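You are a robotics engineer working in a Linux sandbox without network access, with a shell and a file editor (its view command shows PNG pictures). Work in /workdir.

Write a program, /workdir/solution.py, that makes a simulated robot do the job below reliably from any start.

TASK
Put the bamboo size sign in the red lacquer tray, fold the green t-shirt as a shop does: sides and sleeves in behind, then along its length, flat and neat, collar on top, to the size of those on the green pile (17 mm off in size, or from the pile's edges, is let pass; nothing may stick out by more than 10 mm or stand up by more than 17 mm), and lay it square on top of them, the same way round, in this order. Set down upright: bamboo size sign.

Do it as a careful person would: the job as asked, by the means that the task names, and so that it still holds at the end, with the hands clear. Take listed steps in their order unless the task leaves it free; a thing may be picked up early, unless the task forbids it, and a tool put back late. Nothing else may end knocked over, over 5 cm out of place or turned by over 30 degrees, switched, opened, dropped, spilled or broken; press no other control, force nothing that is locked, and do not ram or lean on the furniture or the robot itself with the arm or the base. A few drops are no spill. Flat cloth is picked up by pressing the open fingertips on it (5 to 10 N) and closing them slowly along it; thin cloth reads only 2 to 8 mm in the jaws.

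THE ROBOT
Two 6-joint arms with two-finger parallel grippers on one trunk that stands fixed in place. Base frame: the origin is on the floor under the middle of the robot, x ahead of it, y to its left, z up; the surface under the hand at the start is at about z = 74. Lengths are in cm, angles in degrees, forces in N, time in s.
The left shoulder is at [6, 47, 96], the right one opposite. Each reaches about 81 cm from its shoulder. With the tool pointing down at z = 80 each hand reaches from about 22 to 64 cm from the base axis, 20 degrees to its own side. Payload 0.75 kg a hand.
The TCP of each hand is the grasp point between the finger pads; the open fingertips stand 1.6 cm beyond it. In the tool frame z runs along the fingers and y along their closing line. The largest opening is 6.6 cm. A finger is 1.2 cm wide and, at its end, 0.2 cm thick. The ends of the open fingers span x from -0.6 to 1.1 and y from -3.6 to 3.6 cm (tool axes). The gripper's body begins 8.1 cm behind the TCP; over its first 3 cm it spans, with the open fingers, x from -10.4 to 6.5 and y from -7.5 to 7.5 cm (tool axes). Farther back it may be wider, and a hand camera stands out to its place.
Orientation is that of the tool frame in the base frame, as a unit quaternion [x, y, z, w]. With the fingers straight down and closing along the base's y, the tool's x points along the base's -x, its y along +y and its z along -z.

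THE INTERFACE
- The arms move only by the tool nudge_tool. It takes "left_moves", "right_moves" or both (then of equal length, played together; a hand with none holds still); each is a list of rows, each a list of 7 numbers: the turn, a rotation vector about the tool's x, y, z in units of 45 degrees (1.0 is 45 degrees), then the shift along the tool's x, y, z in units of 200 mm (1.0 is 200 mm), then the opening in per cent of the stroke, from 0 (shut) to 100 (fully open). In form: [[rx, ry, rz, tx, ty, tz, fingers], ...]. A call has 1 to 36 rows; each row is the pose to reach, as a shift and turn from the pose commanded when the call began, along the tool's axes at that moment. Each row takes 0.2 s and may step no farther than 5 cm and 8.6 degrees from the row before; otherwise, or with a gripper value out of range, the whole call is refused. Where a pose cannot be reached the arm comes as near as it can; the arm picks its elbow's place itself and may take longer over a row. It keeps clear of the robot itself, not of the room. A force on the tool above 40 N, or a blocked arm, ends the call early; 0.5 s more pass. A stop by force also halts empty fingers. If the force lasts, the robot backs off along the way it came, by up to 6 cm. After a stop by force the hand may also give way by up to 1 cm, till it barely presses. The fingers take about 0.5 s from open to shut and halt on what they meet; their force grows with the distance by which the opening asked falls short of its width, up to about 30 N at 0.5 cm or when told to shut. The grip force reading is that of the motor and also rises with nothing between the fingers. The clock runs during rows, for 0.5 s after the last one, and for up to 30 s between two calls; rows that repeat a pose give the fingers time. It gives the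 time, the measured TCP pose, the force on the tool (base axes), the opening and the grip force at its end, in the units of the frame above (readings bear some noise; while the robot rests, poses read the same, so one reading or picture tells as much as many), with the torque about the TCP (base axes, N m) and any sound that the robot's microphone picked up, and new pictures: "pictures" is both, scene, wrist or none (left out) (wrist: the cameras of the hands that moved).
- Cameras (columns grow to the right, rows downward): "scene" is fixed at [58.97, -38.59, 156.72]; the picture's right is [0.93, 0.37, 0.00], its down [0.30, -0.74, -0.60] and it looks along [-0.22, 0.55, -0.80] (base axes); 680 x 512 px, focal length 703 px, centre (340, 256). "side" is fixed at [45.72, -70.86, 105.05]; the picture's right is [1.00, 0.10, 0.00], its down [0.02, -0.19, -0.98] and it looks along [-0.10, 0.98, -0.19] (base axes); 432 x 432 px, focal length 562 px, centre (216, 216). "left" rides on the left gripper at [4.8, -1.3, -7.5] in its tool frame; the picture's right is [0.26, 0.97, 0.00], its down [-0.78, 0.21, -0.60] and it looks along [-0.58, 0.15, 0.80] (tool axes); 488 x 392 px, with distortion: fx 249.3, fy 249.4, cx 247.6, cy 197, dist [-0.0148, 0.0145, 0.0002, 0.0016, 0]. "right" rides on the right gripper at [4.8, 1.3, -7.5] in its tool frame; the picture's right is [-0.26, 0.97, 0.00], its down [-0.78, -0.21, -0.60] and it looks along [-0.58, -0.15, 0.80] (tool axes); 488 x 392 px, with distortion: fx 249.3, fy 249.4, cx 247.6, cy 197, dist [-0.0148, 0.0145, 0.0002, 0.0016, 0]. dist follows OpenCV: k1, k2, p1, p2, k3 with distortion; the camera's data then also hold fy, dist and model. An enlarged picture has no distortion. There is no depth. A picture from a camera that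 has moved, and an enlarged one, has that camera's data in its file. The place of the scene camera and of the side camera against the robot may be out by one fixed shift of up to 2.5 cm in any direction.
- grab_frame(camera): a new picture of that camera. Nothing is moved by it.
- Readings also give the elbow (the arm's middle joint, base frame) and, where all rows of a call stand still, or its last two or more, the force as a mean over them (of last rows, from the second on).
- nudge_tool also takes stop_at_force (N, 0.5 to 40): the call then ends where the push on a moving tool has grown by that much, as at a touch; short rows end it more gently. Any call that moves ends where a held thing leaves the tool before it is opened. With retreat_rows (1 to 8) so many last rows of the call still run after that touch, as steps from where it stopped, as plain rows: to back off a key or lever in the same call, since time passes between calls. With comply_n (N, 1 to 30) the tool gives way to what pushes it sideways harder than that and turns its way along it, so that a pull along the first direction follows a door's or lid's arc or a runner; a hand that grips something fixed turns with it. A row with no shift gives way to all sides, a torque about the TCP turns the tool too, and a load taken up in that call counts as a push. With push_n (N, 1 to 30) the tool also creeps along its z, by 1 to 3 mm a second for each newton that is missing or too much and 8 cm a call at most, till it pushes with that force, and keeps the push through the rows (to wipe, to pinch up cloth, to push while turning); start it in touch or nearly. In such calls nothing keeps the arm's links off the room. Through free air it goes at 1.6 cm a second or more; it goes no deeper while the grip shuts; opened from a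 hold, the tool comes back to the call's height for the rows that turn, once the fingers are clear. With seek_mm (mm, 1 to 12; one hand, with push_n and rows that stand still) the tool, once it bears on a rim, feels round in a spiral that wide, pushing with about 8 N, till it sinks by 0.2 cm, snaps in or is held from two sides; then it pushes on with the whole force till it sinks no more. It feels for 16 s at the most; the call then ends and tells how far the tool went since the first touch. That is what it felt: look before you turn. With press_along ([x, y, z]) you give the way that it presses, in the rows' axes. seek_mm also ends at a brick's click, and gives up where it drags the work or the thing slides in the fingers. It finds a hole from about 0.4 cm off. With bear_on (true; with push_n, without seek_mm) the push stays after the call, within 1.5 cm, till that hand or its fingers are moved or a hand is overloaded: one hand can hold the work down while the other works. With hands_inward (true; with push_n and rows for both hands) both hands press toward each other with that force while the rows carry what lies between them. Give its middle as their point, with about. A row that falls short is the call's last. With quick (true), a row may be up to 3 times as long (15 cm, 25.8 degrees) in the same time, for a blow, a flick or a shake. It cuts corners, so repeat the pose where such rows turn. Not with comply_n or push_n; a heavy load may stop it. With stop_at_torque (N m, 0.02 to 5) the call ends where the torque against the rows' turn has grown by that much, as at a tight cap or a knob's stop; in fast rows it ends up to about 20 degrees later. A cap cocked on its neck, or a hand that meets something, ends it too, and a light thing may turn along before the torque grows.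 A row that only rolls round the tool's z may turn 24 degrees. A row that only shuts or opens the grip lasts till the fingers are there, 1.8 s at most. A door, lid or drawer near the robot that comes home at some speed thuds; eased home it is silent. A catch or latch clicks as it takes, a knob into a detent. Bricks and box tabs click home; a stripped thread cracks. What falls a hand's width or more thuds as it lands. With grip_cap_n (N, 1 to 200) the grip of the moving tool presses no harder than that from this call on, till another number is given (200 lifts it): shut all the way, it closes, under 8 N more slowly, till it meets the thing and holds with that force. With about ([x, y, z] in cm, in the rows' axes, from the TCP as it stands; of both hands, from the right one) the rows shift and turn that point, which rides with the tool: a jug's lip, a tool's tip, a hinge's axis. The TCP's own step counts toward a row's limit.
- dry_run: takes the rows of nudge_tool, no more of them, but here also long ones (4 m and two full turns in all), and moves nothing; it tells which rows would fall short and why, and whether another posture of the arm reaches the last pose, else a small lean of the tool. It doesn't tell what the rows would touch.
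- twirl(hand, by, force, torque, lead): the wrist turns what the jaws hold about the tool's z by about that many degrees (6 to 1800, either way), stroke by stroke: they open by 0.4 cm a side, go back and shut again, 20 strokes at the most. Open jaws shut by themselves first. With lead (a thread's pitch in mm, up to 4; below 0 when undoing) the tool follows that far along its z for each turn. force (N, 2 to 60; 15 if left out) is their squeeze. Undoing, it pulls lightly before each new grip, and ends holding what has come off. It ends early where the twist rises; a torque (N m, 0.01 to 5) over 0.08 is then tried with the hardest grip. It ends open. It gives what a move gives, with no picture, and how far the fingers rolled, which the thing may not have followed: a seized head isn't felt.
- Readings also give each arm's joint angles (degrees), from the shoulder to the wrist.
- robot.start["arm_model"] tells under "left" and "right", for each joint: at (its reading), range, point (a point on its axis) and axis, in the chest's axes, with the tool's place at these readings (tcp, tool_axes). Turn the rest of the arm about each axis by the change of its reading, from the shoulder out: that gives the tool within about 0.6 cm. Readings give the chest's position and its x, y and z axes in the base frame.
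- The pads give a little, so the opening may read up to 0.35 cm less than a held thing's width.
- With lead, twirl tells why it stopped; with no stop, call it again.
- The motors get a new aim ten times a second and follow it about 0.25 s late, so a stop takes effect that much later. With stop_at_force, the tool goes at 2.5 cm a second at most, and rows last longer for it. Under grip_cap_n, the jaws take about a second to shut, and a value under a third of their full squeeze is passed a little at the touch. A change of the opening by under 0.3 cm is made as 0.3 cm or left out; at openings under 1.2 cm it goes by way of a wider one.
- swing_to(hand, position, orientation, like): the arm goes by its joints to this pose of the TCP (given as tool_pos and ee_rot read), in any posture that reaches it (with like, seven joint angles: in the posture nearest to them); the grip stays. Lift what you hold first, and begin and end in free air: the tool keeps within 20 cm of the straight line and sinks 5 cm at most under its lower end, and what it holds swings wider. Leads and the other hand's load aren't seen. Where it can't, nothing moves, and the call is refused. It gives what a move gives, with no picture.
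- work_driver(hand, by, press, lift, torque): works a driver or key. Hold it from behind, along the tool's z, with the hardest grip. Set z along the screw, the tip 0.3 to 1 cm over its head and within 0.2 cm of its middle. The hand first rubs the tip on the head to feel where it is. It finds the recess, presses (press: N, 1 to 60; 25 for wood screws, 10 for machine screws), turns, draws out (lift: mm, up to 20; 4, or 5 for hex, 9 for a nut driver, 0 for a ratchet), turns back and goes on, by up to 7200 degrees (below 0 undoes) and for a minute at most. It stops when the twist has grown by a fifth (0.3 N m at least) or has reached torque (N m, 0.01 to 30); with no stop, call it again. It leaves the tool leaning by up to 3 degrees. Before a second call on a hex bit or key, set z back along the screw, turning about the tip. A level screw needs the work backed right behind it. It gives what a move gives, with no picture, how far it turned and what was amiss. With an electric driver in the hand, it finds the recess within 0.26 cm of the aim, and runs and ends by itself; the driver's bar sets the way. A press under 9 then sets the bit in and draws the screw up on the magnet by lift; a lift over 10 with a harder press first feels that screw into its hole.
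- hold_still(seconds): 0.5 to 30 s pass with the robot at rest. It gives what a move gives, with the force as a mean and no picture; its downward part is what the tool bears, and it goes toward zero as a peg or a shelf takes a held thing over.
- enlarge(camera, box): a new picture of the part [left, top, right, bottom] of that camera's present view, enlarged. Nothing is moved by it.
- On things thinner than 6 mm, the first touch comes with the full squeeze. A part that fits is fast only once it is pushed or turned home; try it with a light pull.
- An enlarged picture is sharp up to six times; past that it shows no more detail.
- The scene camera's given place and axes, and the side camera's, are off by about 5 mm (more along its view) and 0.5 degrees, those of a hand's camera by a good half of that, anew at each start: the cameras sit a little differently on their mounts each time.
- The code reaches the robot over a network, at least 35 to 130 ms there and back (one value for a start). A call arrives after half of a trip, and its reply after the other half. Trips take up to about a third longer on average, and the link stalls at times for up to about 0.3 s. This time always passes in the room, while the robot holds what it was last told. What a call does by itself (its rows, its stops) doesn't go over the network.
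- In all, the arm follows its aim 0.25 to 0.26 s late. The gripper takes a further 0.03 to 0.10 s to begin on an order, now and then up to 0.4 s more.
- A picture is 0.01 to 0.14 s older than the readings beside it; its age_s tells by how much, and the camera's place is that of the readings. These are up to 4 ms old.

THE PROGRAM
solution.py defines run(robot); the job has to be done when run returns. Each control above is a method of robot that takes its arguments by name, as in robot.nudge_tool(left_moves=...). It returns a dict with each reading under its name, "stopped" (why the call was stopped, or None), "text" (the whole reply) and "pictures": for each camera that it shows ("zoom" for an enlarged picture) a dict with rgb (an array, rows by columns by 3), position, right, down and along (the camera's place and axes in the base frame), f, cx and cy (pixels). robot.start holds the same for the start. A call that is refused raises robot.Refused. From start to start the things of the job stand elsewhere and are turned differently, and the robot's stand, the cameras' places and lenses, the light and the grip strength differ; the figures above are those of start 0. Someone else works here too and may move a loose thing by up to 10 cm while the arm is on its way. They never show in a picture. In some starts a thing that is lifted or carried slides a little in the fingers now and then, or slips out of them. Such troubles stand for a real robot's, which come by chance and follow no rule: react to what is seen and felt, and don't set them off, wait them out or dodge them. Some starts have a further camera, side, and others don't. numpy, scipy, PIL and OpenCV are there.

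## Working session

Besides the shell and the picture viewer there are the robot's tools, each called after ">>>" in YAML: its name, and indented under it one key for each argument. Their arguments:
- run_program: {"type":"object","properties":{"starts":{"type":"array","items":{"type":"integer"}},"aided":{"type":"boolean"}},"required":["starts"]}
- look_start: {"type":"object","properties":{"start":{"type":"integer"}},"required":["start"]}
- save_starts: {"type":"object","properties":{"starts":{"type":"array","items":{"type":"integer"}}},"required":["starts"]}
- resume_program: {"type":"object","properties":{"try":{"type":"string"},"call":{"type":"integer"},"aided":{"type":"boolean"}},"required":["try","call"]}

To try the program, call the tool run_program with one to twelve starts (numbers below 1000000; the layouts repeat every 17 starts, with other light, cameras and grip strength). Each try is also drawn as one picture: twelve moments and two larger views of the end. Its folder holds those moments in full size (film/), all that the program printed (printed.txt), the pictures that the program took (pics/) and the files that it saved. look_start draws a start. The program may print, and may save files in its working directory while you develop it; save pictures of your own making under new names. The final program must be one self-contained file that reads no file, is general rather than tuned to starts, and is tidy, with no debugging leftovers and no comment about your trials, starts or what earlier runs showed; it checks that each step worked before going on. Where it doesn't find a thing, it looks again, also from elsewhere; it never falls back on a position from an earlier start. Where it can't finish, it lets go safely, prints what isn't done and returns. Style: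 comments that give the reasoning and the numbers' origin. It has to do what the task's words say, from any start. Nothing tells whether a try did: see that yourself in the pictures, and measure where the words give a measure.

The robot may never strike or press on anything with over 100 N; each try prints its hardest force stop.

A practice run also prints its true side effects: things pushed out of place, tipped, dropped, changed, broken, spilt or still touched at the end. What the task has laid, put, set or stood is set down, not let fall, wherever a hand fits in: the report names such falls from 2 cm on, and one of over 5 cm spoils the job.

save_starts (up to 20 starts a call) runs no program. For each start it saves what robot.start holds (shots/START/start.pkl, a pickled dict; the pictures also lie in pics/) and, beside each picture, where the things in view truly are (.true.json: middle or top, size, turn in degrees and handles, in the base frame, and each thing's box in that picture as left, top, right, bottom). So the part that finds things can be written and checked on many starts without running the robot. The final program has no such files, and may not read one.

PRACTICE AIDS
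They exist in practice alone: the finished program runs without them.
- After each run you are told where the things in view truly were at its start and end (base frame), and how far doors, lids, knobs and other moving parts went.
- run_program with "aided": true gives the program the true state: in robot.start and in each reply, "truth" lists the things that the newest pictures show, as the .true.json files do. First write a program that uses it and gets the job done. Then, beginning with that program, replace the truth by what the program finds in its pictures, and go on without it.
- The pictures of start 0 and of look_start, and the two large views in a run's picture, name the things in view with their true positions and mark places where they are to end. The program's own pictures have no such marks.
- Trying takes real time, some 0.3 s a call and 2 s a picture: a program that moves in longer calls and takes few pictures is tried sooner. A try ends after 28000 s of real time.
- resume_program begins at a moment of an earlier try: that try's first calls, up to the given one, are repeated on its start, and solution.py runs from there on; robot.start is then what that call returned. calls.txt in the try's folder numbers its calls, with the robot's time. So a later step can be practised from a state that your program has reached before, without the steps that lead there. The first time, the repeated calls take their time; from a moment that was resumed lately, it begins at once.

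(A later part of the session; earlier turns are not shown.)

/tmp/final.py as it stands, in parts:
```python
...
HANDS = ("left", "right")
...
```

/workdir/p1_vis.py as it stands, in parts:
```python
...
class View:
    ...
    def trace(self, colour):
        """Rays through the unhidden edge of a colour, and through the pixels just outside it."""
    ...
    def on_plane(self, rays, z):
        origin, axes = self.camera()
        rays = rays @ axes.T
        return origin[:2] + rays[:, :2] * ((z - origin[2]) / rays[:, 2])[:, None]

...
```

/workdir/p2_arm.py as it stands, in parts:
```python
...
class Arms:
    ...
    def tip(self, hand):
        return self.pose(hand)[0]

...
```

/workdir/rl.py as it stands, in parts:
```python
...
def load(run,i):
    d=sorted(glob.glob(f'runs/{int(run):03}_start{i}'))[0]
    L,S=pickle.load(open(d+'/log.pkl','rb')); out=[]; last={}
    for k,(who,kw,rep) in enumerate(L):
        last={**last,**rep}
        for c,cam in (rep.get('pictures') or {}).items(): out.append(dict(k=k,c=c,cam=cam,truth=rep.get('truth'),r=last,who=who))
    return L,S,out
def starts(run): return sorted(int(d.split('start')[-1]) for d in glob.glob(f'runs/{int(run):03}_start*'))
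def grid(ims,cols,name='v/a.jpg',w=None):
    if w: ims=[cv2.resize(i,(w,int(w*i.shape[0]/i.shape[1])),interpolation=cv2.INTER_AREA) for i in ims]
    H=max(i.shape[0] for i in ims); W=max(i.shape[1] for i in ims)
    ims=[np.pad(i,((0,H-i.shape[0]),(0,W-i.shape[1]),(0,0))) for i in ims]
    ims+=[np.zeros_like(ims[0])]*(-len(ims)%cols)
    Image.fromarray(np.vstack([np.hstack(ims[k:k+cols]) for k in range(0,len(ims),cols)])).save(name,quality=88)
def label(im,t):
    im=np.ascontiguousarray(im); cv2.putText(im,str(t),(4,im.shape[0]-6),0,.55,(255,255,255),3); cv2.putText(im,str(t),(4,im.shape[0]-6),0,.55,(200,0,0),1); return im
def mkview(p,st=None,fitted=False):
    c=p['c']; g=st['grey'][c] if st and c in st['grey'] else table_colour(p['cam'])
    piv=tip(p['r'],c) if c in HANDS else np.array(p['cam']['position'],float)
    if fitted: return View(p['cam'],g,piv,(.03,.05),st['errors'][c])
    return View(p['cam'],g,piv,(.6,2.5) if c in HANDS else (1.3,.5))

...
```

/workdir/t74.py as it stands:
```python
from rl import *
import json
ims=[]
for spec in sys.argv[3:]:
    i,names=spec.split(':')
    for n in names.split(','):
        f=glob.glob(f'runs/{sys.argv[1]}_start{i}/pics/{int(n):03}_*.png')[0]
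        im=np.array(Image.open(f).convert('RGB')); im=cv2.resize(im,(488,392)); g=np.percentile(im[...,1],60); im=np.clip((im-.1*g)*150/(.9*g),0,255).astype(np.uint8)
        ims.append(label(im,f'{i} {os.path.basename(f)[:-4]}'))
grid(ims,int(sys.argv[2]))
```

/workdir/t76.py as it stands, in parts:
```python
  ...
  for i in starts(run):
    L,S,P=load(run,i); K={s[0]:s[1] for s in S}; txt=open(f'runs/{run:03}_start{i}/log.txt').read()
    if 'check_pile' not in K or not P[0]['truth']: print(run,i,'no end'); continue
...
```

View /workdir/v/a.jpg

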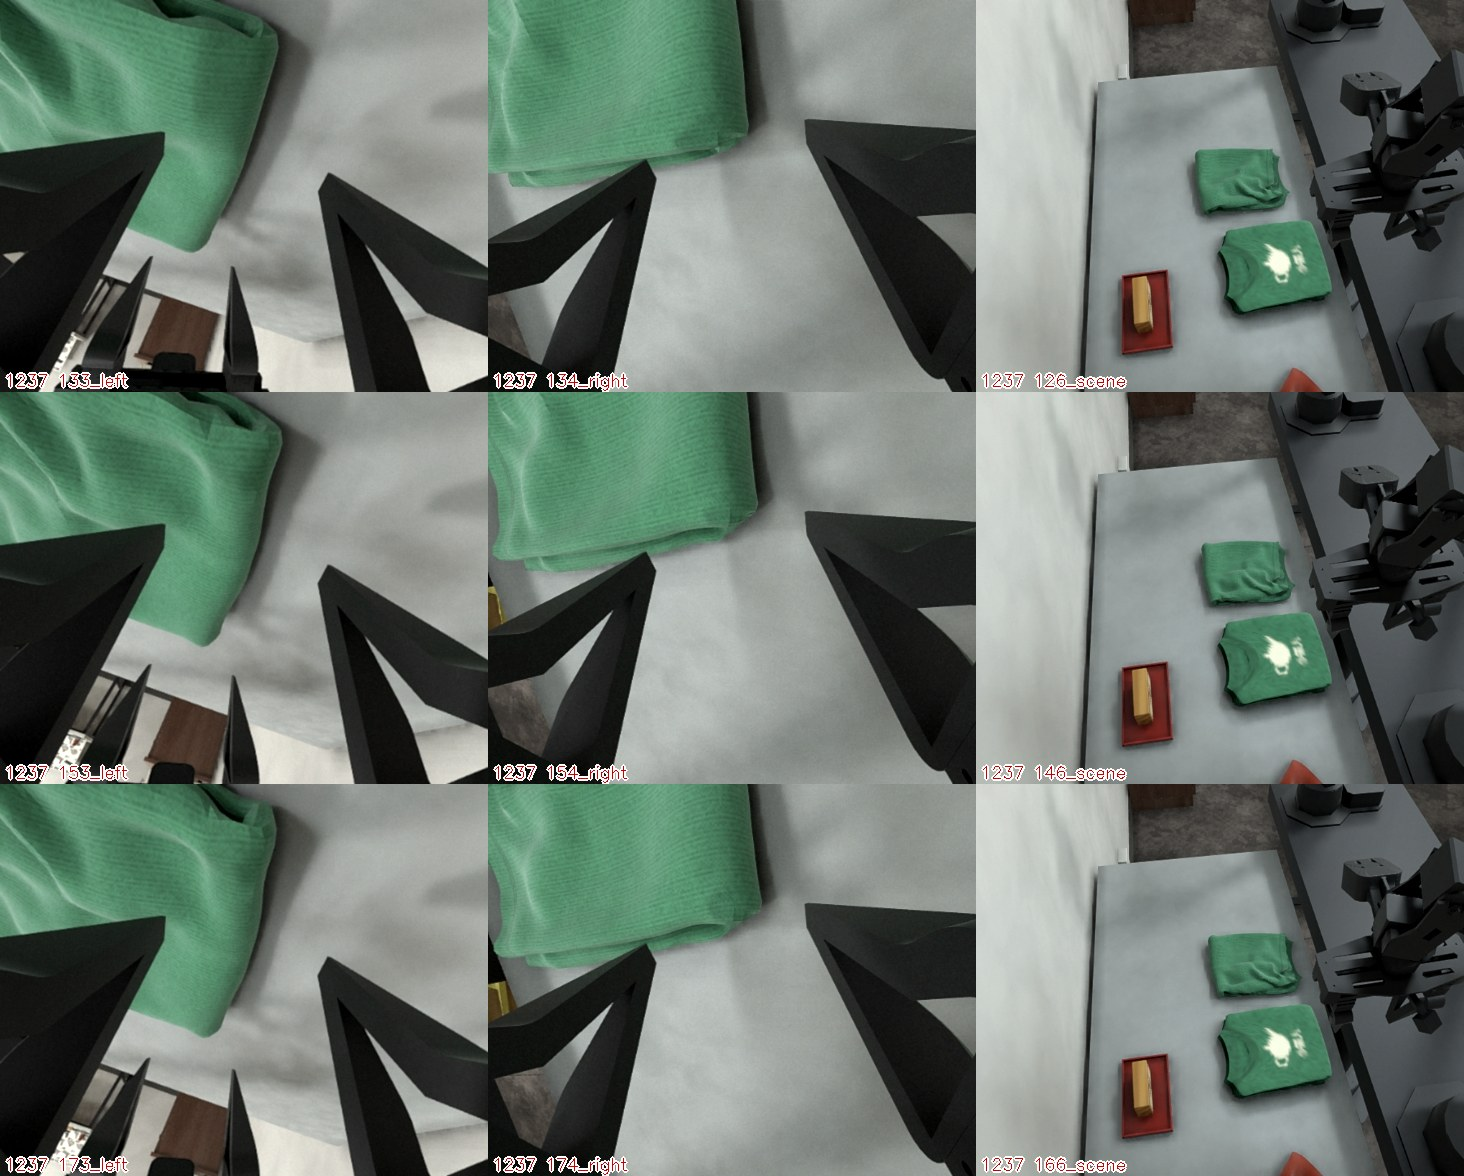

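>>> resume_program:
  try: "028_start1228"
  call: 57

```text
start 1228: the program ran to its end; ended at 77 s after 7 calls; force stops 0; side effects: ts tee is still touched; picture: runs/030_start1228/film.png
truly, at the start (base frame, cm): bamboo size sign middle [33.1, 30.3, 80.9], turned -85.0 degrees; red lacquer tray top [62.0, 31.5, 74.5], turned -59.0 degrees; green t-shirt middle [47.4, -6.9, 74.2], its own corners (two of the hem, then the upper outer ends) [[26.2, 12.2, 74.2], [22.6, -20.9, 74.2], [56.1, -33.2, 74.3], [61.3, 16.9, 74.2]], the middle of its top edge [67.6, -9.1, 74.2], 100% lying open; folded green t-shirt middle [33.4, 30.6, 77.1], turned -89.0 degrees; folded green t-shirt middle [34.5, 29.9, 75.0], turned -91.0 degrees; tea towel middle [37.4, 58.1, 75.4], its own corners [[40.0, 56.5, 74.1], [45.5, 52.7, 74.1], [32.6, 50.9, 74.1], [26.9, 67.8, 74.7]], 37% lying open; lacquer tray middle [62.0, 31.5, 74.6], turned -59.0 degrees
truly, at the end (base frame, cm): bamboo size sign middle [62.0, 31.8, 77.2], turned -58.0 degrees; red lacquer tray top [62.0, 31.5, 74.5], turned -59.0 degrees; green t-shirt middle [52.1, -5.6, 74.5], its own corners (two of the hem, then the upper outer ends) [[55.8, -27.7, 74.7], [43.9, -28.5, 74.2], [32.6, 4.9, 74.1], [47.5, 7.0, 74.6]], the middle of its top edge [53.8, 14.2, 74.2], 71% lying open; folded green t-shirt middle [34.5, 29.9, 75.0], turned -91.0 degrees; folded green t-shirt middle [33.4, 30.6, 77.1], turned -89.0 degrees; lacquer tray middle [62.0, 31.5, 74.6], turned -59.0 degrees
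start [43.13, -26.83, 74.23] 0.0 7.9 [-5.1, -2.1, 5.2] [7.9 1.3]
pressed [40.86, -26.85, 74.36] 4.62 0.3 [-2.9, -2.4, 10.4] [8.1 0.3]
('shut', 0.65, 8, 4, 2.4, 1) [43.2, -26.42, 74.23] 0.2 18.7 [-5.5, -0.9, 5.9] [8.2 0.4]
```

```bash
cd /workdir; cp old/final_028.py solution.py; python3 t74.py 030 2 1228:$(ls runs/030_start1228/pics | grep png | grep -v ^000 | cut -c1-3 | tr '\n' ',' | sed 's/,$//'); sed -n '/== fold_second_side/,$p' runs/024_start717/log.txt | cut -c1-230 | head -42; cat > t78.py <<'EOF'
from rl import *
ims=[cv2.resize(np.array(Image.open(f).convert('RGB'))[40:280,90:400],(310,240)) for f in sorted(glob.glob('runs/030_start1228/pics/*_right.png'))+['runs/029_start1228/pics/071_right.png']]
for run,i in [(24,717)]+[(25,i) for i in starts(25)[:9]]:
    L,S,P=load(run,i); K={s[0]:s[1] for s in S}
    for p in P:
        if p['c']=='right' and K['fold_second_side']<p['k']<K.get('turn_strip',999) and p['r']['right_width']<1: ims.append(label(np.array(p['cam']['rgb'])[40:280,90:400].copy(),f"{run} {i} {p['r']['right_width']}"))
grid(ims,5)
EOF
python3 t78.py
```

```text
== fold_second_side (after call 57) cpu=2.0
  # part [61.77, -29.15, 100.64] 1.0
  # part [59.48, -25.28, 98.64] 0.67
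  # far [5.36, 9.52]
[58] clamp.hover.travel t=72.9 | l [32.1, -0.2, 83.5] F=[-4, 8, 0] w=4.6 g=0 | r [42.8, -25.5, 84.2] F=[2, 1, 2] w=4.59 g=0
[59] fold_second_side.clamp.hover t=74.3 | l [32.5, -1.3, 76.9] F=[1, -1, 2] w=4.6 g=0 | r [43.2, -25.3, 77.3] F=[2, 0, 3] w=4.59 g=0
  # hand error left [0.64, -0.7, 0.16, 0.87, -1.63, -5.01] [0.0] 346.0
  # hand error right [0.38, -0.72, -0.25, -0.13, 2.61, -1.92] [0.0] 236.0
[62] clamp.press.shift t=76.9 | l [30.5, -1.5, 74.7] F=[4, -8, 7] w=4.58 g=0 | r [42.4, -25.0, 74.3] F=[-3, -3, 11] w=4.62 g=1
[63] fold_second_side.clamp.shut t=78.2 STOP=stopped in row 4 (right hand): the force on the tool passed its limit at 40 N (the readings are from after the stop); the commanded pose is now the measured one | l [30.5, -1.1, 74.4] F
   TEXT ['stopped in row 4 (right hand): the force on the tool passed its limit at 40 N (the readings are from after the stop); the commanded pose is now the measured one']
  # MISSED a hand has met something
[64] attempt.put_back t=79.2 | l [31.4, -0.7, 74.6] F=[-1, 7, 2] w=3.96 g=0 | r [42.1, -24.9, 74.2] F=[5, 4, 2] w=4.55 g=0
[65] attempt.put_back.shift t=80.5 | l [30.6, -0.6, 82.2] F=[1, 1, -4] w=4.0 g=0 | r [41.4, -25.4, 82.3] F=[-1, 0, -4] w=4.56 g=0
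[66] attempt.look.travel t=82.7 | l [30.8, 39.4, 115.0] F=[-2, -2, -5] w=6.6 g=0 | r [39.4, -37.1, 114.0] F=[-6, -1, -5] w=6.57 g=0
  # part [60.4, -30.33, 97.86] 1.0
  # part [59.49, -25.26, 98.74] 0.72
  # far [5.39, 9.61]
[70] clamp.hover.travel t=84.9 | l [31.0, -1.3, 84.3] F=[-4, 9, -1] w=4.6 g=0 | r [43.3, -25.5, 84.7] F=[1, 2, 2] w=4.64 g=0
[71] fold_second_side.clamp.hover t=86.2 | l [31.3, -2.1, 77.8] F=[2, -2, 3] w=4.6 g=0 | r [43.2, -25.5, 77.2] F=[1, 1, 3] w=4.64 g=0
  # hand error left [0.73, -0.78, 0.18, 1.21, -1.83, -4.96] [0.0] 330.0
  # hand error right [0.39, -0.66, -0.25, -0.18, 2.68, -1.81] [0.0] 234.0
[74] clamp.press.shift t=88.8 | l [30.8, -1.0, 74.7] F=[0, 1, 9] w=4.58 g=0 | r [42.5, -25.1, 74.4] F=[-3, -2, 11] w=4.67 g=0
[75] fold_second_side.clamp.shut t=90.6 | l [32.1, -0.4, 74.3] F=[-3, -1, 8] w=0.2 g=28 | r [44.5, -24.7, 74.6] F=[-6, -2, 3] w=0.0 g=22
[76] fold_second_side.clamp.shut t=91.4 | l [32.1, -0.3, 74.3] F=[-2, -1, 7] w=0.2 g=28 | r [44.5, -24.7, 74.6] F=[-5, -3, 2] w=0.0 g=22
  # MISSED the jaws haven't got it
[79] attempt.put_back t=92.5 | l [32.9, -0.1, 74.5] F=[1, -3, 9] w=2.67 g=0 | r [44.6, -24.6, 74.6] F=[-2, 0, 2] w=2.5 g=0
[80] attempt.put_back.shift t=93.8 | l [32.4, 1.2, 81.0] F=[-1, 1, -3] w=2.69 g=0 | r [44.3, -24.9, 82.5] F=[-1, 1, -4] w=2.5 g=0
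[81] attempt.look.travel t=96.0 | l [30.6, 39.5, 114.7] F=[-2, -1, -5] w=6.59 g=0 | r [39.7, -37.0, 113.9] F=[-4, 0, -5] w=6.57 g=0
  # part [58.72, -31.5, 94.43] 0.92
  # part [59.85, -27.87, 98.37] 0.63
  # far [5.18, 9.12]
[85] clamp.hover.travel t=98.2 | l [31.0, -0.8, 83.5] F=[-3, 8, -1] w=4.64 g=0 | r [43.5, -28.3, 84.3] F=[2, 0, 2] w=4.62 g=0
[86] fold_second_side.clamp.hover t=99.5 | l [31.4, -1.4, 77.0] F=[0, -1, 3] w=4.64 g=0 | r [43.8, -27.9, 77.4] F=[2, 0, 3] w=4.62 g=0
  # hand error left [0.69, -0.8, 0.22, 1.09, -1.47, -4.9] [0.0] 287.0
  # hand error right [0.31, -0.4, -0.37, -0.1, 2.95, -2.08] [0.04] 160.0
[89] clamp.press.shift t=102.1 | l [30.9, -0.4, 74.6] F=[4, -6, 6] w=4.62 g=0 | r [42.8, -27.7, 74.3] F=[-4, -3, 10] w=4.63 g=0
[90] fold_second_side.clamp.shut t=104.0 | l [32.3, 0.2, 74.3] F=[-5, 4, 8] w=0.23 g=28 | r [44.9, -27.1, 74.8] F=[-4, -1, 2] w=0.0 g=22
[91] fold_second_side.clamp.shut t=104.7 | l [32.3, 0.2, 74.3] F=[-4, 2, 7] w=0.23 g=28 | r [45.0, -27.1, 74.8] F=[-3, -1, 2] w=0.0 g=22
  # MISSED the jaws haven't got it
[94] attempt.put_back t=105.8 | l [33.2, 0.5, 74.5] F=[-4, 6, 6] w=2.72 g=0 | r [45.1, -27.1, 74.8] F=[-2, -1, 2] w=2.5 g=0
[95] attempt.put_back.shift t=107.2 | l [32.8, 1.6, 81.0] F=[0, 1, -4] w=2.74 g=0 | r [44.7, -27.4, 82.6] F=[0, 0, -4] w=2.5 g=0
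```

View /workdir/v/a.jpg

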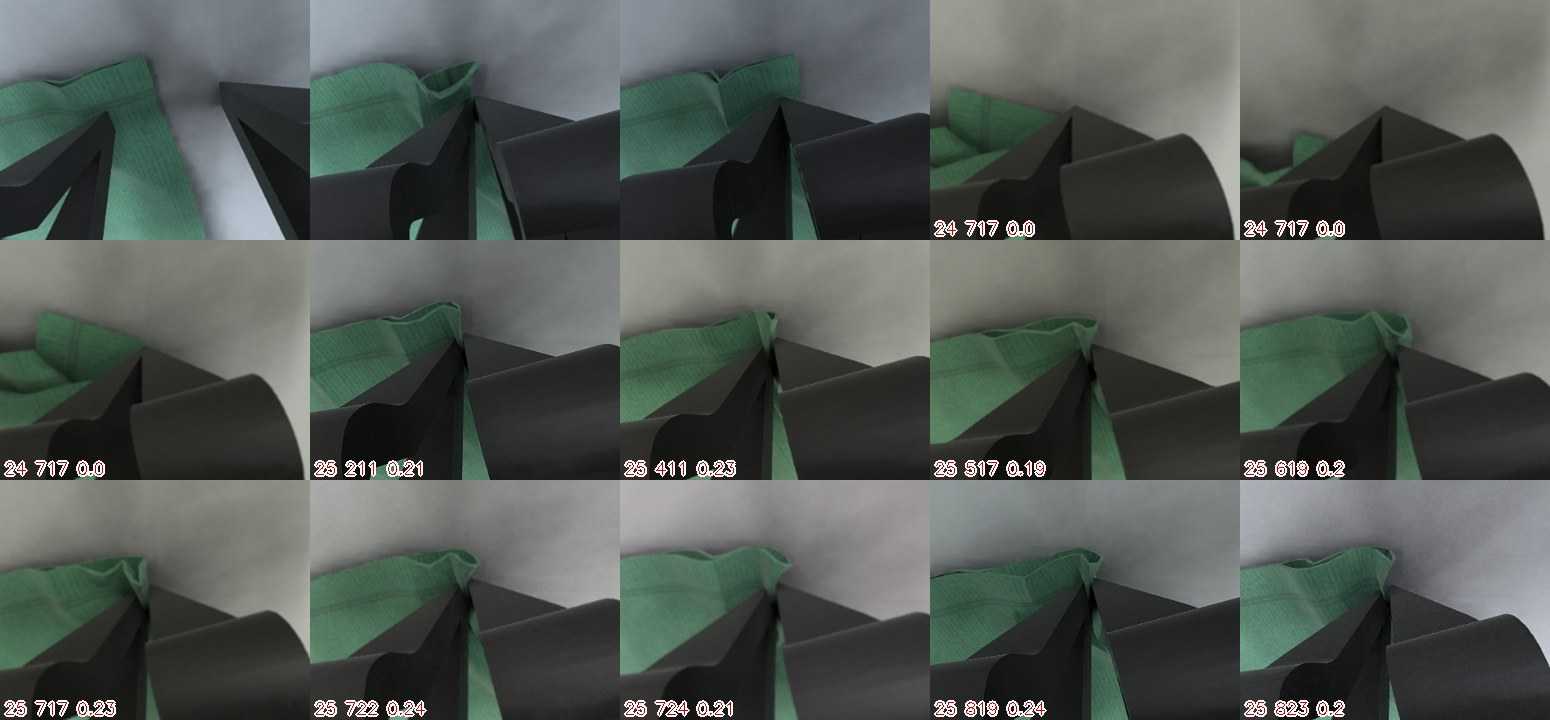

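```bash
cd /workdir && cat > t78.py <<'EOF'
from rl import *
ims=[]
for run,i in [(24,922),(24,722),(23,827),(24,926),(24,930),(24,928),(25,211),(25,724)]:
    L,S,P=load(run,i); K={s[0]:s[1] for s in S}
    for p in P:
        if p['c']=='left' and K['lay_on_pile']<p['k'] and 'clamp' in p['who'] and p['r']['left_width']<2:
            im=np.array(p['cam']['rgb'])[0:300,20:400].astype(float); g=np.median(im[...,1][im[...,1]>im[...,0]*1.3]); im=np.clip((im-.2*g)*160/(.8*g),0,255).astype(np.uint8)
            ims.append(label(im,f"{run} {i} {p['r']['left_width']} z{tip(p['r'],'left')[2]:.1f}"))
grid(ims,4)
EOF
python3 t78.py; for i in 024_start922 024_start722 023_start827 024_start930 025_start211; do echo $i; sed -n '/== lay_on_pile/,/== check_pile/p' runs/$i/log.txt | grep -E "packet|press|shut|grips" | cut -c1-150 | uniq -f3 | grep -v -P "^$" | awk '/shut/{n++; if(n%2==0) next} 1'; done
```

```text
024_start922
  # packet [48.92, -1.37, 177.64] [8.54, 8.34] [8.56, 8.58] [-0.11, 0.11] [21.44, 0.08]
[129] clamp.press.shift t=156.8 | l [47.4, 5.6, 74.9] F=[-10, 10, 9] w=6.51 g=0 | r [47.2, -8.2, 75.0] F=[-8, -7, 8] w=6.53 g=0
[130] clamp_far_end.clamp.shut t=159.2 | l [44.7, 5.7, 74.5] F=[-2, 4, 6] w=0.41 g=24 | r [44.3, -7.3, 74.7] F=[4, 0, 8] w=1.08 g=22
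  # grips [3.98, -7.21] [4.15, 6.17]
  # packet [47.63, -1.54, 175.73] [8.2, 8.41] [8.1, 8.73] [-0.16, 0.14] [20.15, 0.53]
[149] clamp.press.shift t=178.3 | l [46.4, 5.2, 75.0] F=[-8, 10, 10] w=6.53 g=0 | r [45.6, -8.2, 75.0] F=[-7, -7, 9] w=6.53 g=0
[150] clamp_far_end.clamp.shut t=180.7 | l [43.4, 5.0, 74.6] F=[5, -1, 8] w=0.81 g=10 | r [42.5, -7.2, 74.8] F=[6, 1, 10] w=0.78 g=23
  # grips [4.22, -6.59] [4.5, 6.09]
024_start722
  # packet [49.07, -2.62, 181.52] [8.36, 8.44] [8.36, 8.8] [-0.14, 0.16] [22.31, 0.05]
[128] clamp.press.shift t=147.5 | l [46.8, 4.9, 74.3] F=[-12, 11, 8] w=6.53 g=0 | r [47.6, -9.9, 74.6] F=[-9, -7, 8] w=6.56 g=0
[129] clamp_far_end.clamp.shut t=149.8 | l [43.7, 4.0, 73.8] F=[-2, 2, 10] w=0.46 g=33 | r [44.6, -9.1, 74.3] F=[10, 3, 8] w=0.81 g=16
  # grips [4.61, -6.08] [4.23, 6.16]
  # packet [48.1, -2.58, 181.9] [8.07, 8.9] [8.06, 8.88] [-0.04, 0.02] [21.34, -0.02]
[148] clamp.press.shift t=166.8 | l [45.9, 4.9, 74.3] F=[-4, 5, 6] w=6.53 g=0 | r [46.3, -9.7, 74.6] F=[-7, -5, 4] w=6.59 g=0
[149] clamp_far_end.clamp.shut t=169.2 | l [42.7, 4.4, 73.8] F=[4, 0, 6] w=0.46 g=33 | r [43.3, -9.0, 74.3] F=[8, 2, 9] w=0.81 g=19
  # grips [4.52, -6.57] [4.35, 6.24]
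  # packet [46.92, -2.53, 182.59] [8.05, 8.82] [7.97, 9.01] [-0.05, 0.04] [20.17, -0.17]
[168] clamp.press.shift t=186.1 | l [44.7, 5.1, 74.5] F=[-2, 1, 2] w=6.56 g=0 | r [45.3, -9.5, 74.6] F=[-8, -8, 9] w=6.56 g=0
[169] clamp_far_end.clamp.shut t=188.4 | l [41.4, 4.5, 73.9] F=[-2, 4, 10] w=0.51 g=33 | r [42.2, -8.8, 74.3] F=[8, 2, 10] w=0.78 g=15
  # grips [4.6, -6.6] [4.26, 6.19]
023_start827
  # packet [47.92, -2.44, 179.14] [8.61, 8.36] [8.59, 9.36] [-0.47, 0.48] [21.31, 0.09]
[128] clamp.press.shift t=161.9 | l [46.8, 5.0, 74.8] F=[-3, 4, 10] w=6.5 g=0 | r [46.0, -9.2, 74.6] F=[-9, -10, 10] w=6.54 g=0
[129] clamp_far_end.clamp.shut t=163.9 | l [44.2, 4.9, 74.6] F=[-3, 5, 10] w=0.47 g=33 | r [43.0, -8.1, 74.2] F=[8, 2, 8] w=0.86 g=16
  # grips [3.75, -6.98] [4.34, 5.9]
  # packet [46.8, -2.66, 174.43] [8.54, 8.73] [8.27, 9.36] [-0.31, 0.32] [20.13, 1.51]
[148] clamp.press.shift t=182.5 | l [46.2, 4.7, 74.7] F=[-7, 8, 9] w=6.52 g=0 | r [44.2, -9.2, 74.6] F=[-8, -8, 8] w=6.52 g=0
[149] clamp_far_end.clamp.shut t=184.8 | l [43.8, 4.8, 74.6] F=[12, -6, 8] w=0.65 g=10 | r [41.2, -8.0, 74.3] F=[7, 2, 8] w=0.76 g=18
  # grips [3.5, -6.86] [4.55, 5.93]
024_start930
  # packet [48.11, -1.2, 180.43] [8.3, 8.27] [8.31, 8.58] [-0.15, 0.15] [20.89, 0.58]
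[129] clamp.press.shift t=150.5 | l [46.5, 5.8, 74.7] F=[-3, 5, 9] w=6.5 g=0 | r [47.0, -8.8, 75.3] F=[-10, -9, 8] w=6.53 g=0
[130] clamp_far_end.clamp.shut t=152.8 | l [43.2, 5.4, 74.3] F=[-4, 5, 8] w=0.7 g=16 | r [44.0, -8.3, 74.8] F=[9, 3, 7] w=0.7 g=11
  # grips [4.45, -6.64] [4.01, 7.02]
025_start211
  # packet [47.33, -2.09, 179.22] [8.98, 7.97] [9.16, 8.67] [-0.28, 0.27] [20.36, -0.63]
[130] clamp.press.shift t=150.2 | l [46.8, 4.5, 75.2] F=[-7, 7, 9] w=6.55 g=0 | r [46.1, -9.7, 74.8] F=[-10, -10, 11] w=6.51 g=0
[131] clamp_far_end.clamp.shut t=152.5 | l [44.2, 4.3, 75.6] F=[-5, 6, 11] w=0.79 g=30 | r [43.3, -8.9, 74.8] F=[9, 2, 10] w=0.73 g=31
  # grips [3.93, -6.18] [4.04, 7.1]
```

View /workdir/v/a.jpg

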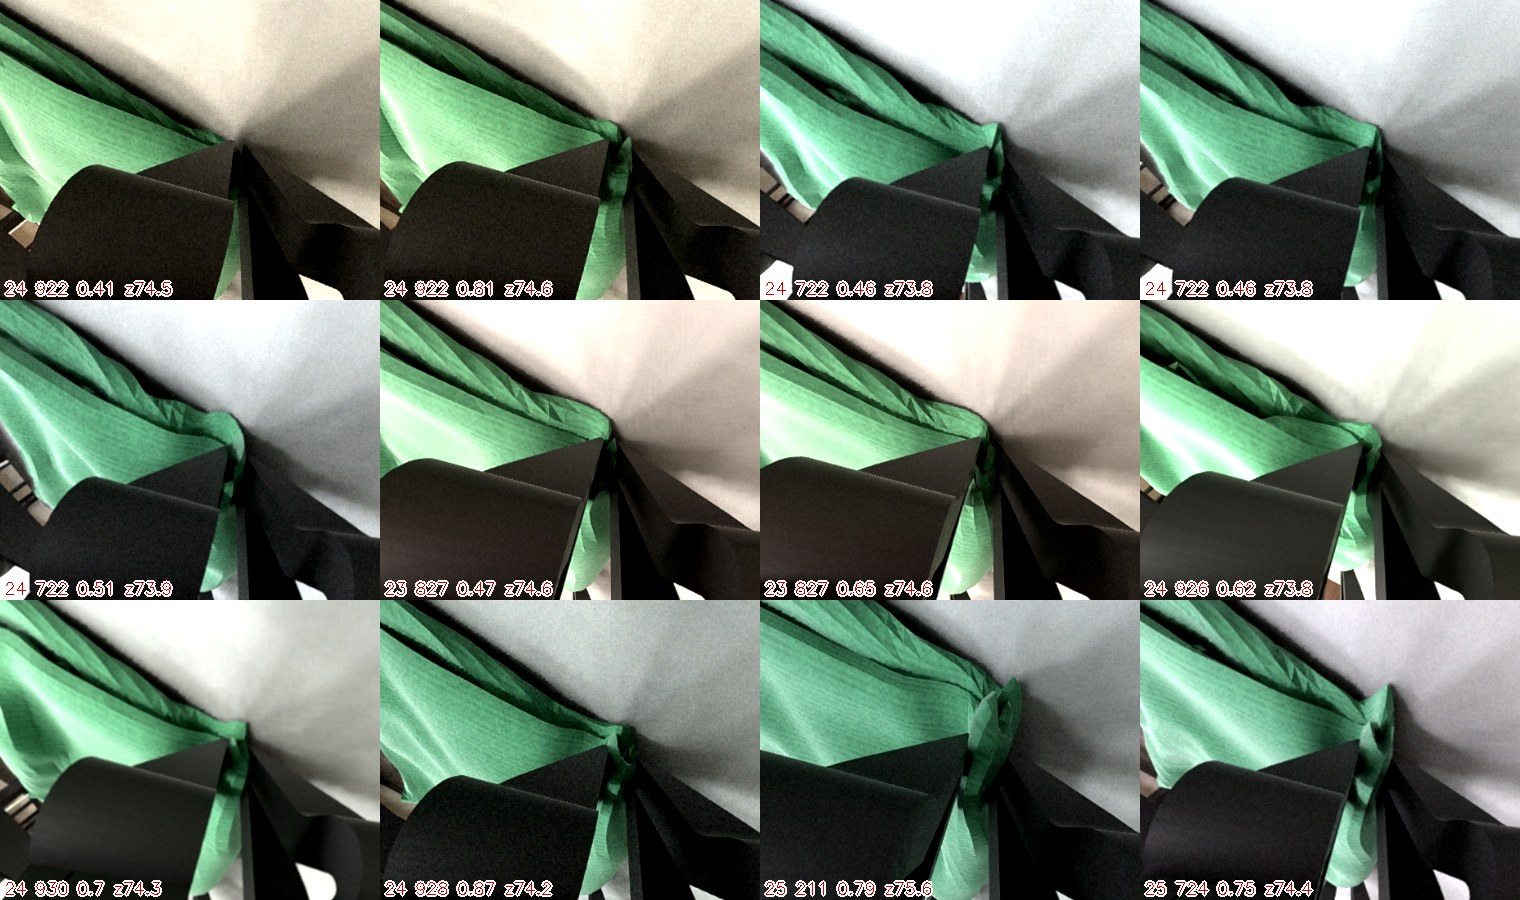

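```bash
cd /workdir && cat > t79.py <<'EOF'
from rl import *
import re,itertools
from multiprocessing import Pool
np.set_printoptions(suppress=True,linewidth=200,precision=2)
def one(a):
    run,i=a; L,S,P=load(run,i); K={s[0]:s[1] for s in S}
    if 'lay_on_pile' not in K: return [],[]
    txt=open(f'runs/{run:03}_start{i}/log.txt').read().split('== lay_on_pile')[1].split('# grips')
    if len(txt)<2: return [],[]
    A=lambda l:[np.array(eval(x)) for x in re.findall(r'\[.*?\]',l)]
    g=A(txt[1].split('\n')[0]); ls=txt[0].split('\n'); pk=A([l for l in ls if '# packet' in l][-1]); W=(pk[1]+pk[2])[0]
    e={h:A([l for l in ls if '# hand error '+h in l][-1])[0] for h in HANDS}
    ps={h:[p for p in P if p['c']==h and K['lay_on_pile']<p['k'] and 'clamp' in p['who'] and p['r'][h+'_width']<2] for h in HANDS}
    if not ps['left']: return [],[]
    p=ps['left'][0]; v=mkview(p,S[1][2]); t=tip(p['r'],'left'); px=v.trace('green')[0]
    X=v.on_plane(px,t[2]+.2)-t; k=(X[:,0]<-1)&(X[:,0]>-4)&(X[:,1]>0)&(X[:,1]<7)
    if k.sum()<3: return [],[]
    q=ps['right'][0]; im=np.array(q['cam']['rgb'])[60:300,90:400].astype(float); gg=np.median(im[...,1][im[...,1]>im[...,0]*1.3]); im=np.clip((im-.2*gg)*160/(.8*gg),0,255).astype(np.uint8)
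    return [[run,i,np.percentile(X[k,1],70),p['r']['left_width'],W/2+g[0][1],W,*e['left'],W/2-g[1][1],q['r']['right_width']]],[label(im,f"{i} d{W/2-g[1][1]:.1f} w{q['r']['right_width']}")]
O=Pool(2).map(one,[(r,i) for r in (21,22,23,24,25) for i in starts(r)]); R=np.array(sum((o[0] for o in O),[])); I=sum((o[1] for o in O),[])
names='run i d w est W ex ey ez rx ry rz dr wr'.split(); print(names); print(R[np.argsort(R[:,2])][:14]); print(R.mean(0),'\n',R.std(0))
def reg(Y,x):
    X=np.c_[R[:,[names.index(k) for k in x]],np.ones(len(R))]; c=np.linalg.lstsq(X,Y,rcond=None)[0]; return (Y-X@c).std().round(2).item(),x,c.round(2).tolist()
for n in (1,2,3): print(*sorted(reg(R[:,2]-R[:,4],x) for x in itertools.combinations(names[4:12],n))[:3])
for r in (21,22,23,24,25): print(r,R[R[:,0]==r].mean(0)[[2,4,5,12]],R[R[:,0]==r].std(0)[[2,4,5,12]])
grid([I[k] for k in np.argsort(R[:,12])[[0,1,2,3,4,5,6,7,25,45]]],5)
EOF
python3 t79.py
```

```text
multiprocessing.pool.RemoteTraceback: 
"""
Traceback (most recent call last):
  File "/workdir/t79.py", line 16, in one
    X=v.on_plane(px,t[2]+.2)-t; k=(X[:,0]<-1)&(X[:,0]>-4)&(X[:,1]>0)&(X[:,1]<7)
      ~~~~~~~~~~~~~~~~~~~~~~^~
ValueError: operands could not be broadcast together with shapes (97,2) (3,) 
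"""

The above exception was the direct cause of the following exception:

Traceback (most recent call last):
  File "/workdir/t79.py", line 20, in <module>
    O=Pool(2).map(one,[(r,i) for r in (21,22,23,24,25) for i in starts(r)]); R=np.array(sum((o[0] for o in O),[])); I=sum((o[1] for o in O),[])
ValueError: operands could not be broadcast together with shapes (97,2) (3,) 
```

View /workdir/v/a.jpg

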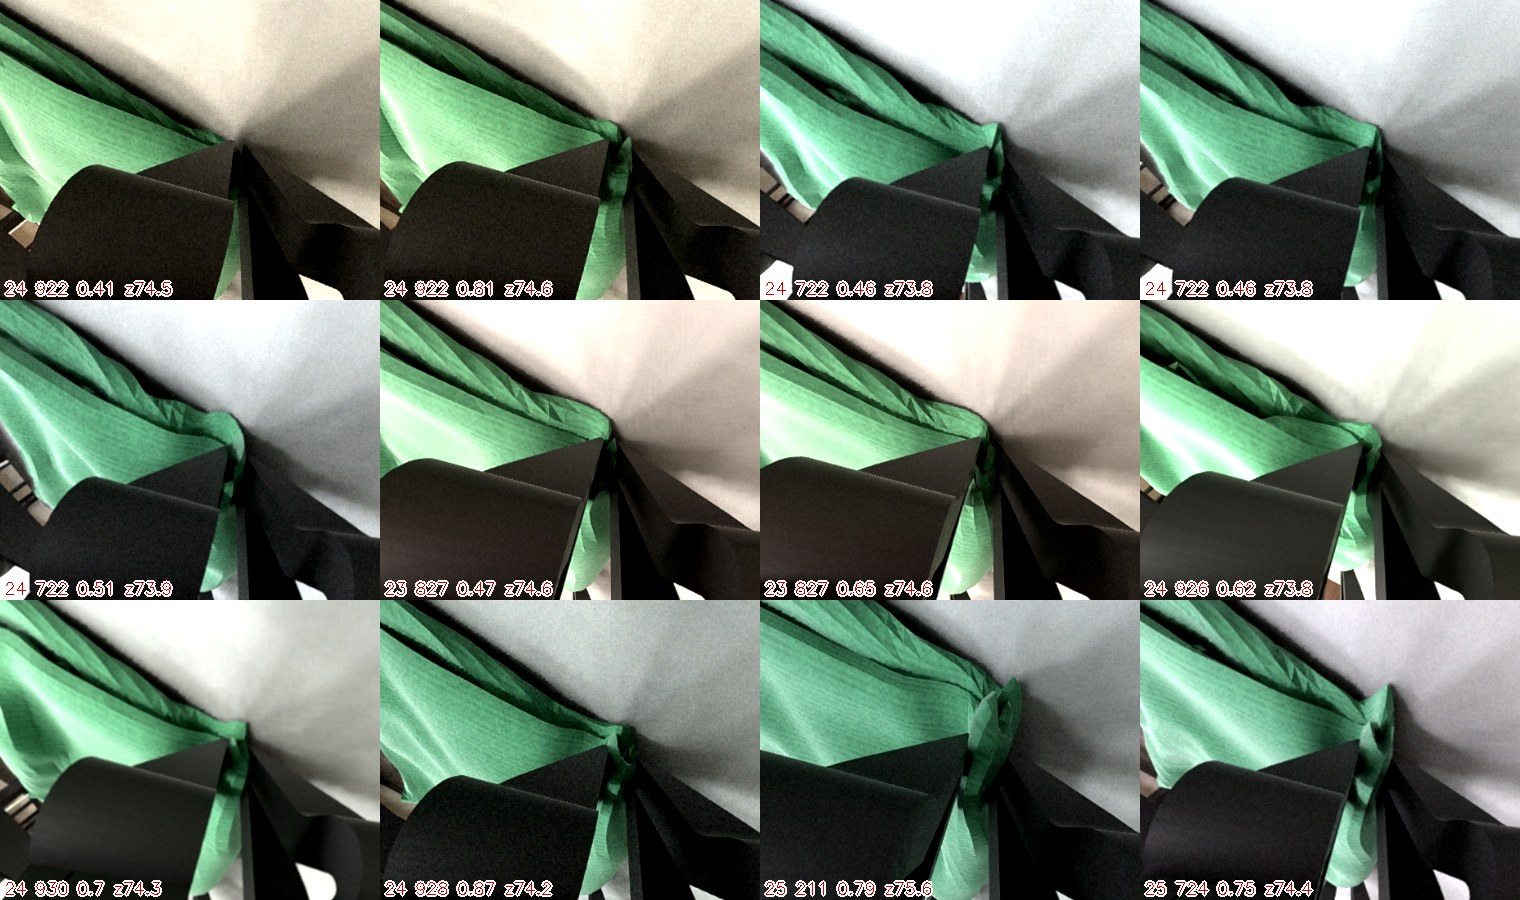

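```bash
cd /workdir && sed -i 's/t\[2\]+.2)-t;/t[2]+.2)-t[:2];/' t79.py && python3 t79.py
```

```text
['run', 'i', 'd', 'w', 'est', 'W', 'ex', 'ey', 'ez', 'rx', 'ry', 'rz', 'dr', 'wr']
[[ 23.   724.     1.48   0.68   1.61  17.24   0.52  -0.22   0.03  -0.67   0.03  -0.55   1.86   0.77]
 [ 24.   922.     1.6    0.41   1.34  17.1    0.58   0.33  -0.62   2.    -0.17   0.43   2.38   1.08]
 [ 24.   920.     1.69   0.72   1.97  17.18   0.51   0.37   0.12  -1.23   0.32   2.66   2.71   0.82]
 [ 23.   819.     1.73   0.72   2.21  18.13  -0.29   0.09  -0.04   1.    -1.52  -3.39   3.36   0.88]
 [ 21.   628.     1.75   0.71   2.11  17.44  -0.12   0.26  -0.35   1.01  -0.43  -3.15   2.94   0.81]
 [ 24.   722.     1.84   0.46   2.28  16.72   0.64  -0.65   0.5   -2.11  -0.25   1.16   2.2    0.81]
 [ 22.   723.     1.88   0.85   1.75  16.91   0.06   0.17   0.11  -0.39  -0.52   2.04   1.54   0.85]
 [ 24.   926.     1.93   0.62   2.03  17.     0.31  -0.18   0.36  -2.28  -0.39   1.6    2.17   0.81]
 [ 24.   932.     1.93   0.75   1.9   17.28   0.23   0.3    0.04  -0.6   -0.77  -1.27   2.24   0.75]
 [ 21.   619.     1.93   0.75   1.85  17.69  -0.09  -0.26  -0.45   3.09  -0.19  -0.01   2.38   0.85]
 [ 23.   832.     2.02   0.75   2.36  18.23   0.45   0.02  -0.13   0.73  -1.04  -4.     3.46   0.81]
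 [ 24.   930.     2.04   0.7    1.67  16.61   0.44   0.05  -0.1   -0.63  -0.2    2.62   1.29   0.7 ]
 [ 23.   816.     2.05   0.73   2.38  17.67   0.33  -0.21   0.05  -0.28  -0.34   2.44   2.55   0.84]
 [ 24.   918.     2.13   0.86   1.94  17.51   0.09  -0.29  -0.01   0.17  -0.34   2.37   1.69   0.7 ]]
[ 23.02 741.33   2.7    0.75   2.44  17.83   0.21   0.27  -0.11   0.06  -0.38   0.19   2.4    0.82] 
 [  1.43 139.71   0.68   0.09   0.49   0.62   0.29   0.41   0.23   1.17   0.56   2.08   0.66   0.08]
(0.41, ('ex',), [-0.45, 0.35]) (0.41, ('ey',), [0.36, 0.16]) (0.42, ('W',), [0.16, -2.66])
(0.37, ('ex', 'ey'), [-0.55, 0.43, 0.26]) (0.39, ('ey', 'rx'), [0.38, 0.08, 0.15]) (0.4, ('W', 'ex'), [0.14, -0.41, -2.11])
(0.37, ('W', 'ex', 'ey'), [-0.05, -0.58, 0.48, 1.22]) (0.37, ('est', 'ex', 'ey'), [-0.1, -0.56, 0.48, 0.5]) (0.37, ('ex', 'ey', 'ez'), [-0.55, 0.42, -0.04, 0.26])
21 [ 2.7   2.41 17.99  2.52] [0.56 0.27 0.42 0.43]
22 [ 2.83  2.49 17.98  2.61] [0.65 0.42 0.67 0.62]
23 [ 2.57  2.46 18.16  2.96] [0.71 0.52 0.61 0.53]
24 [ 2.14  1.9  17.12  2.13] [0.48 0.27 0.29 0.51]
25 [ 3.21  2.89 17.85  1.8 ] [0.49 0.33 0.46 0.52]
```

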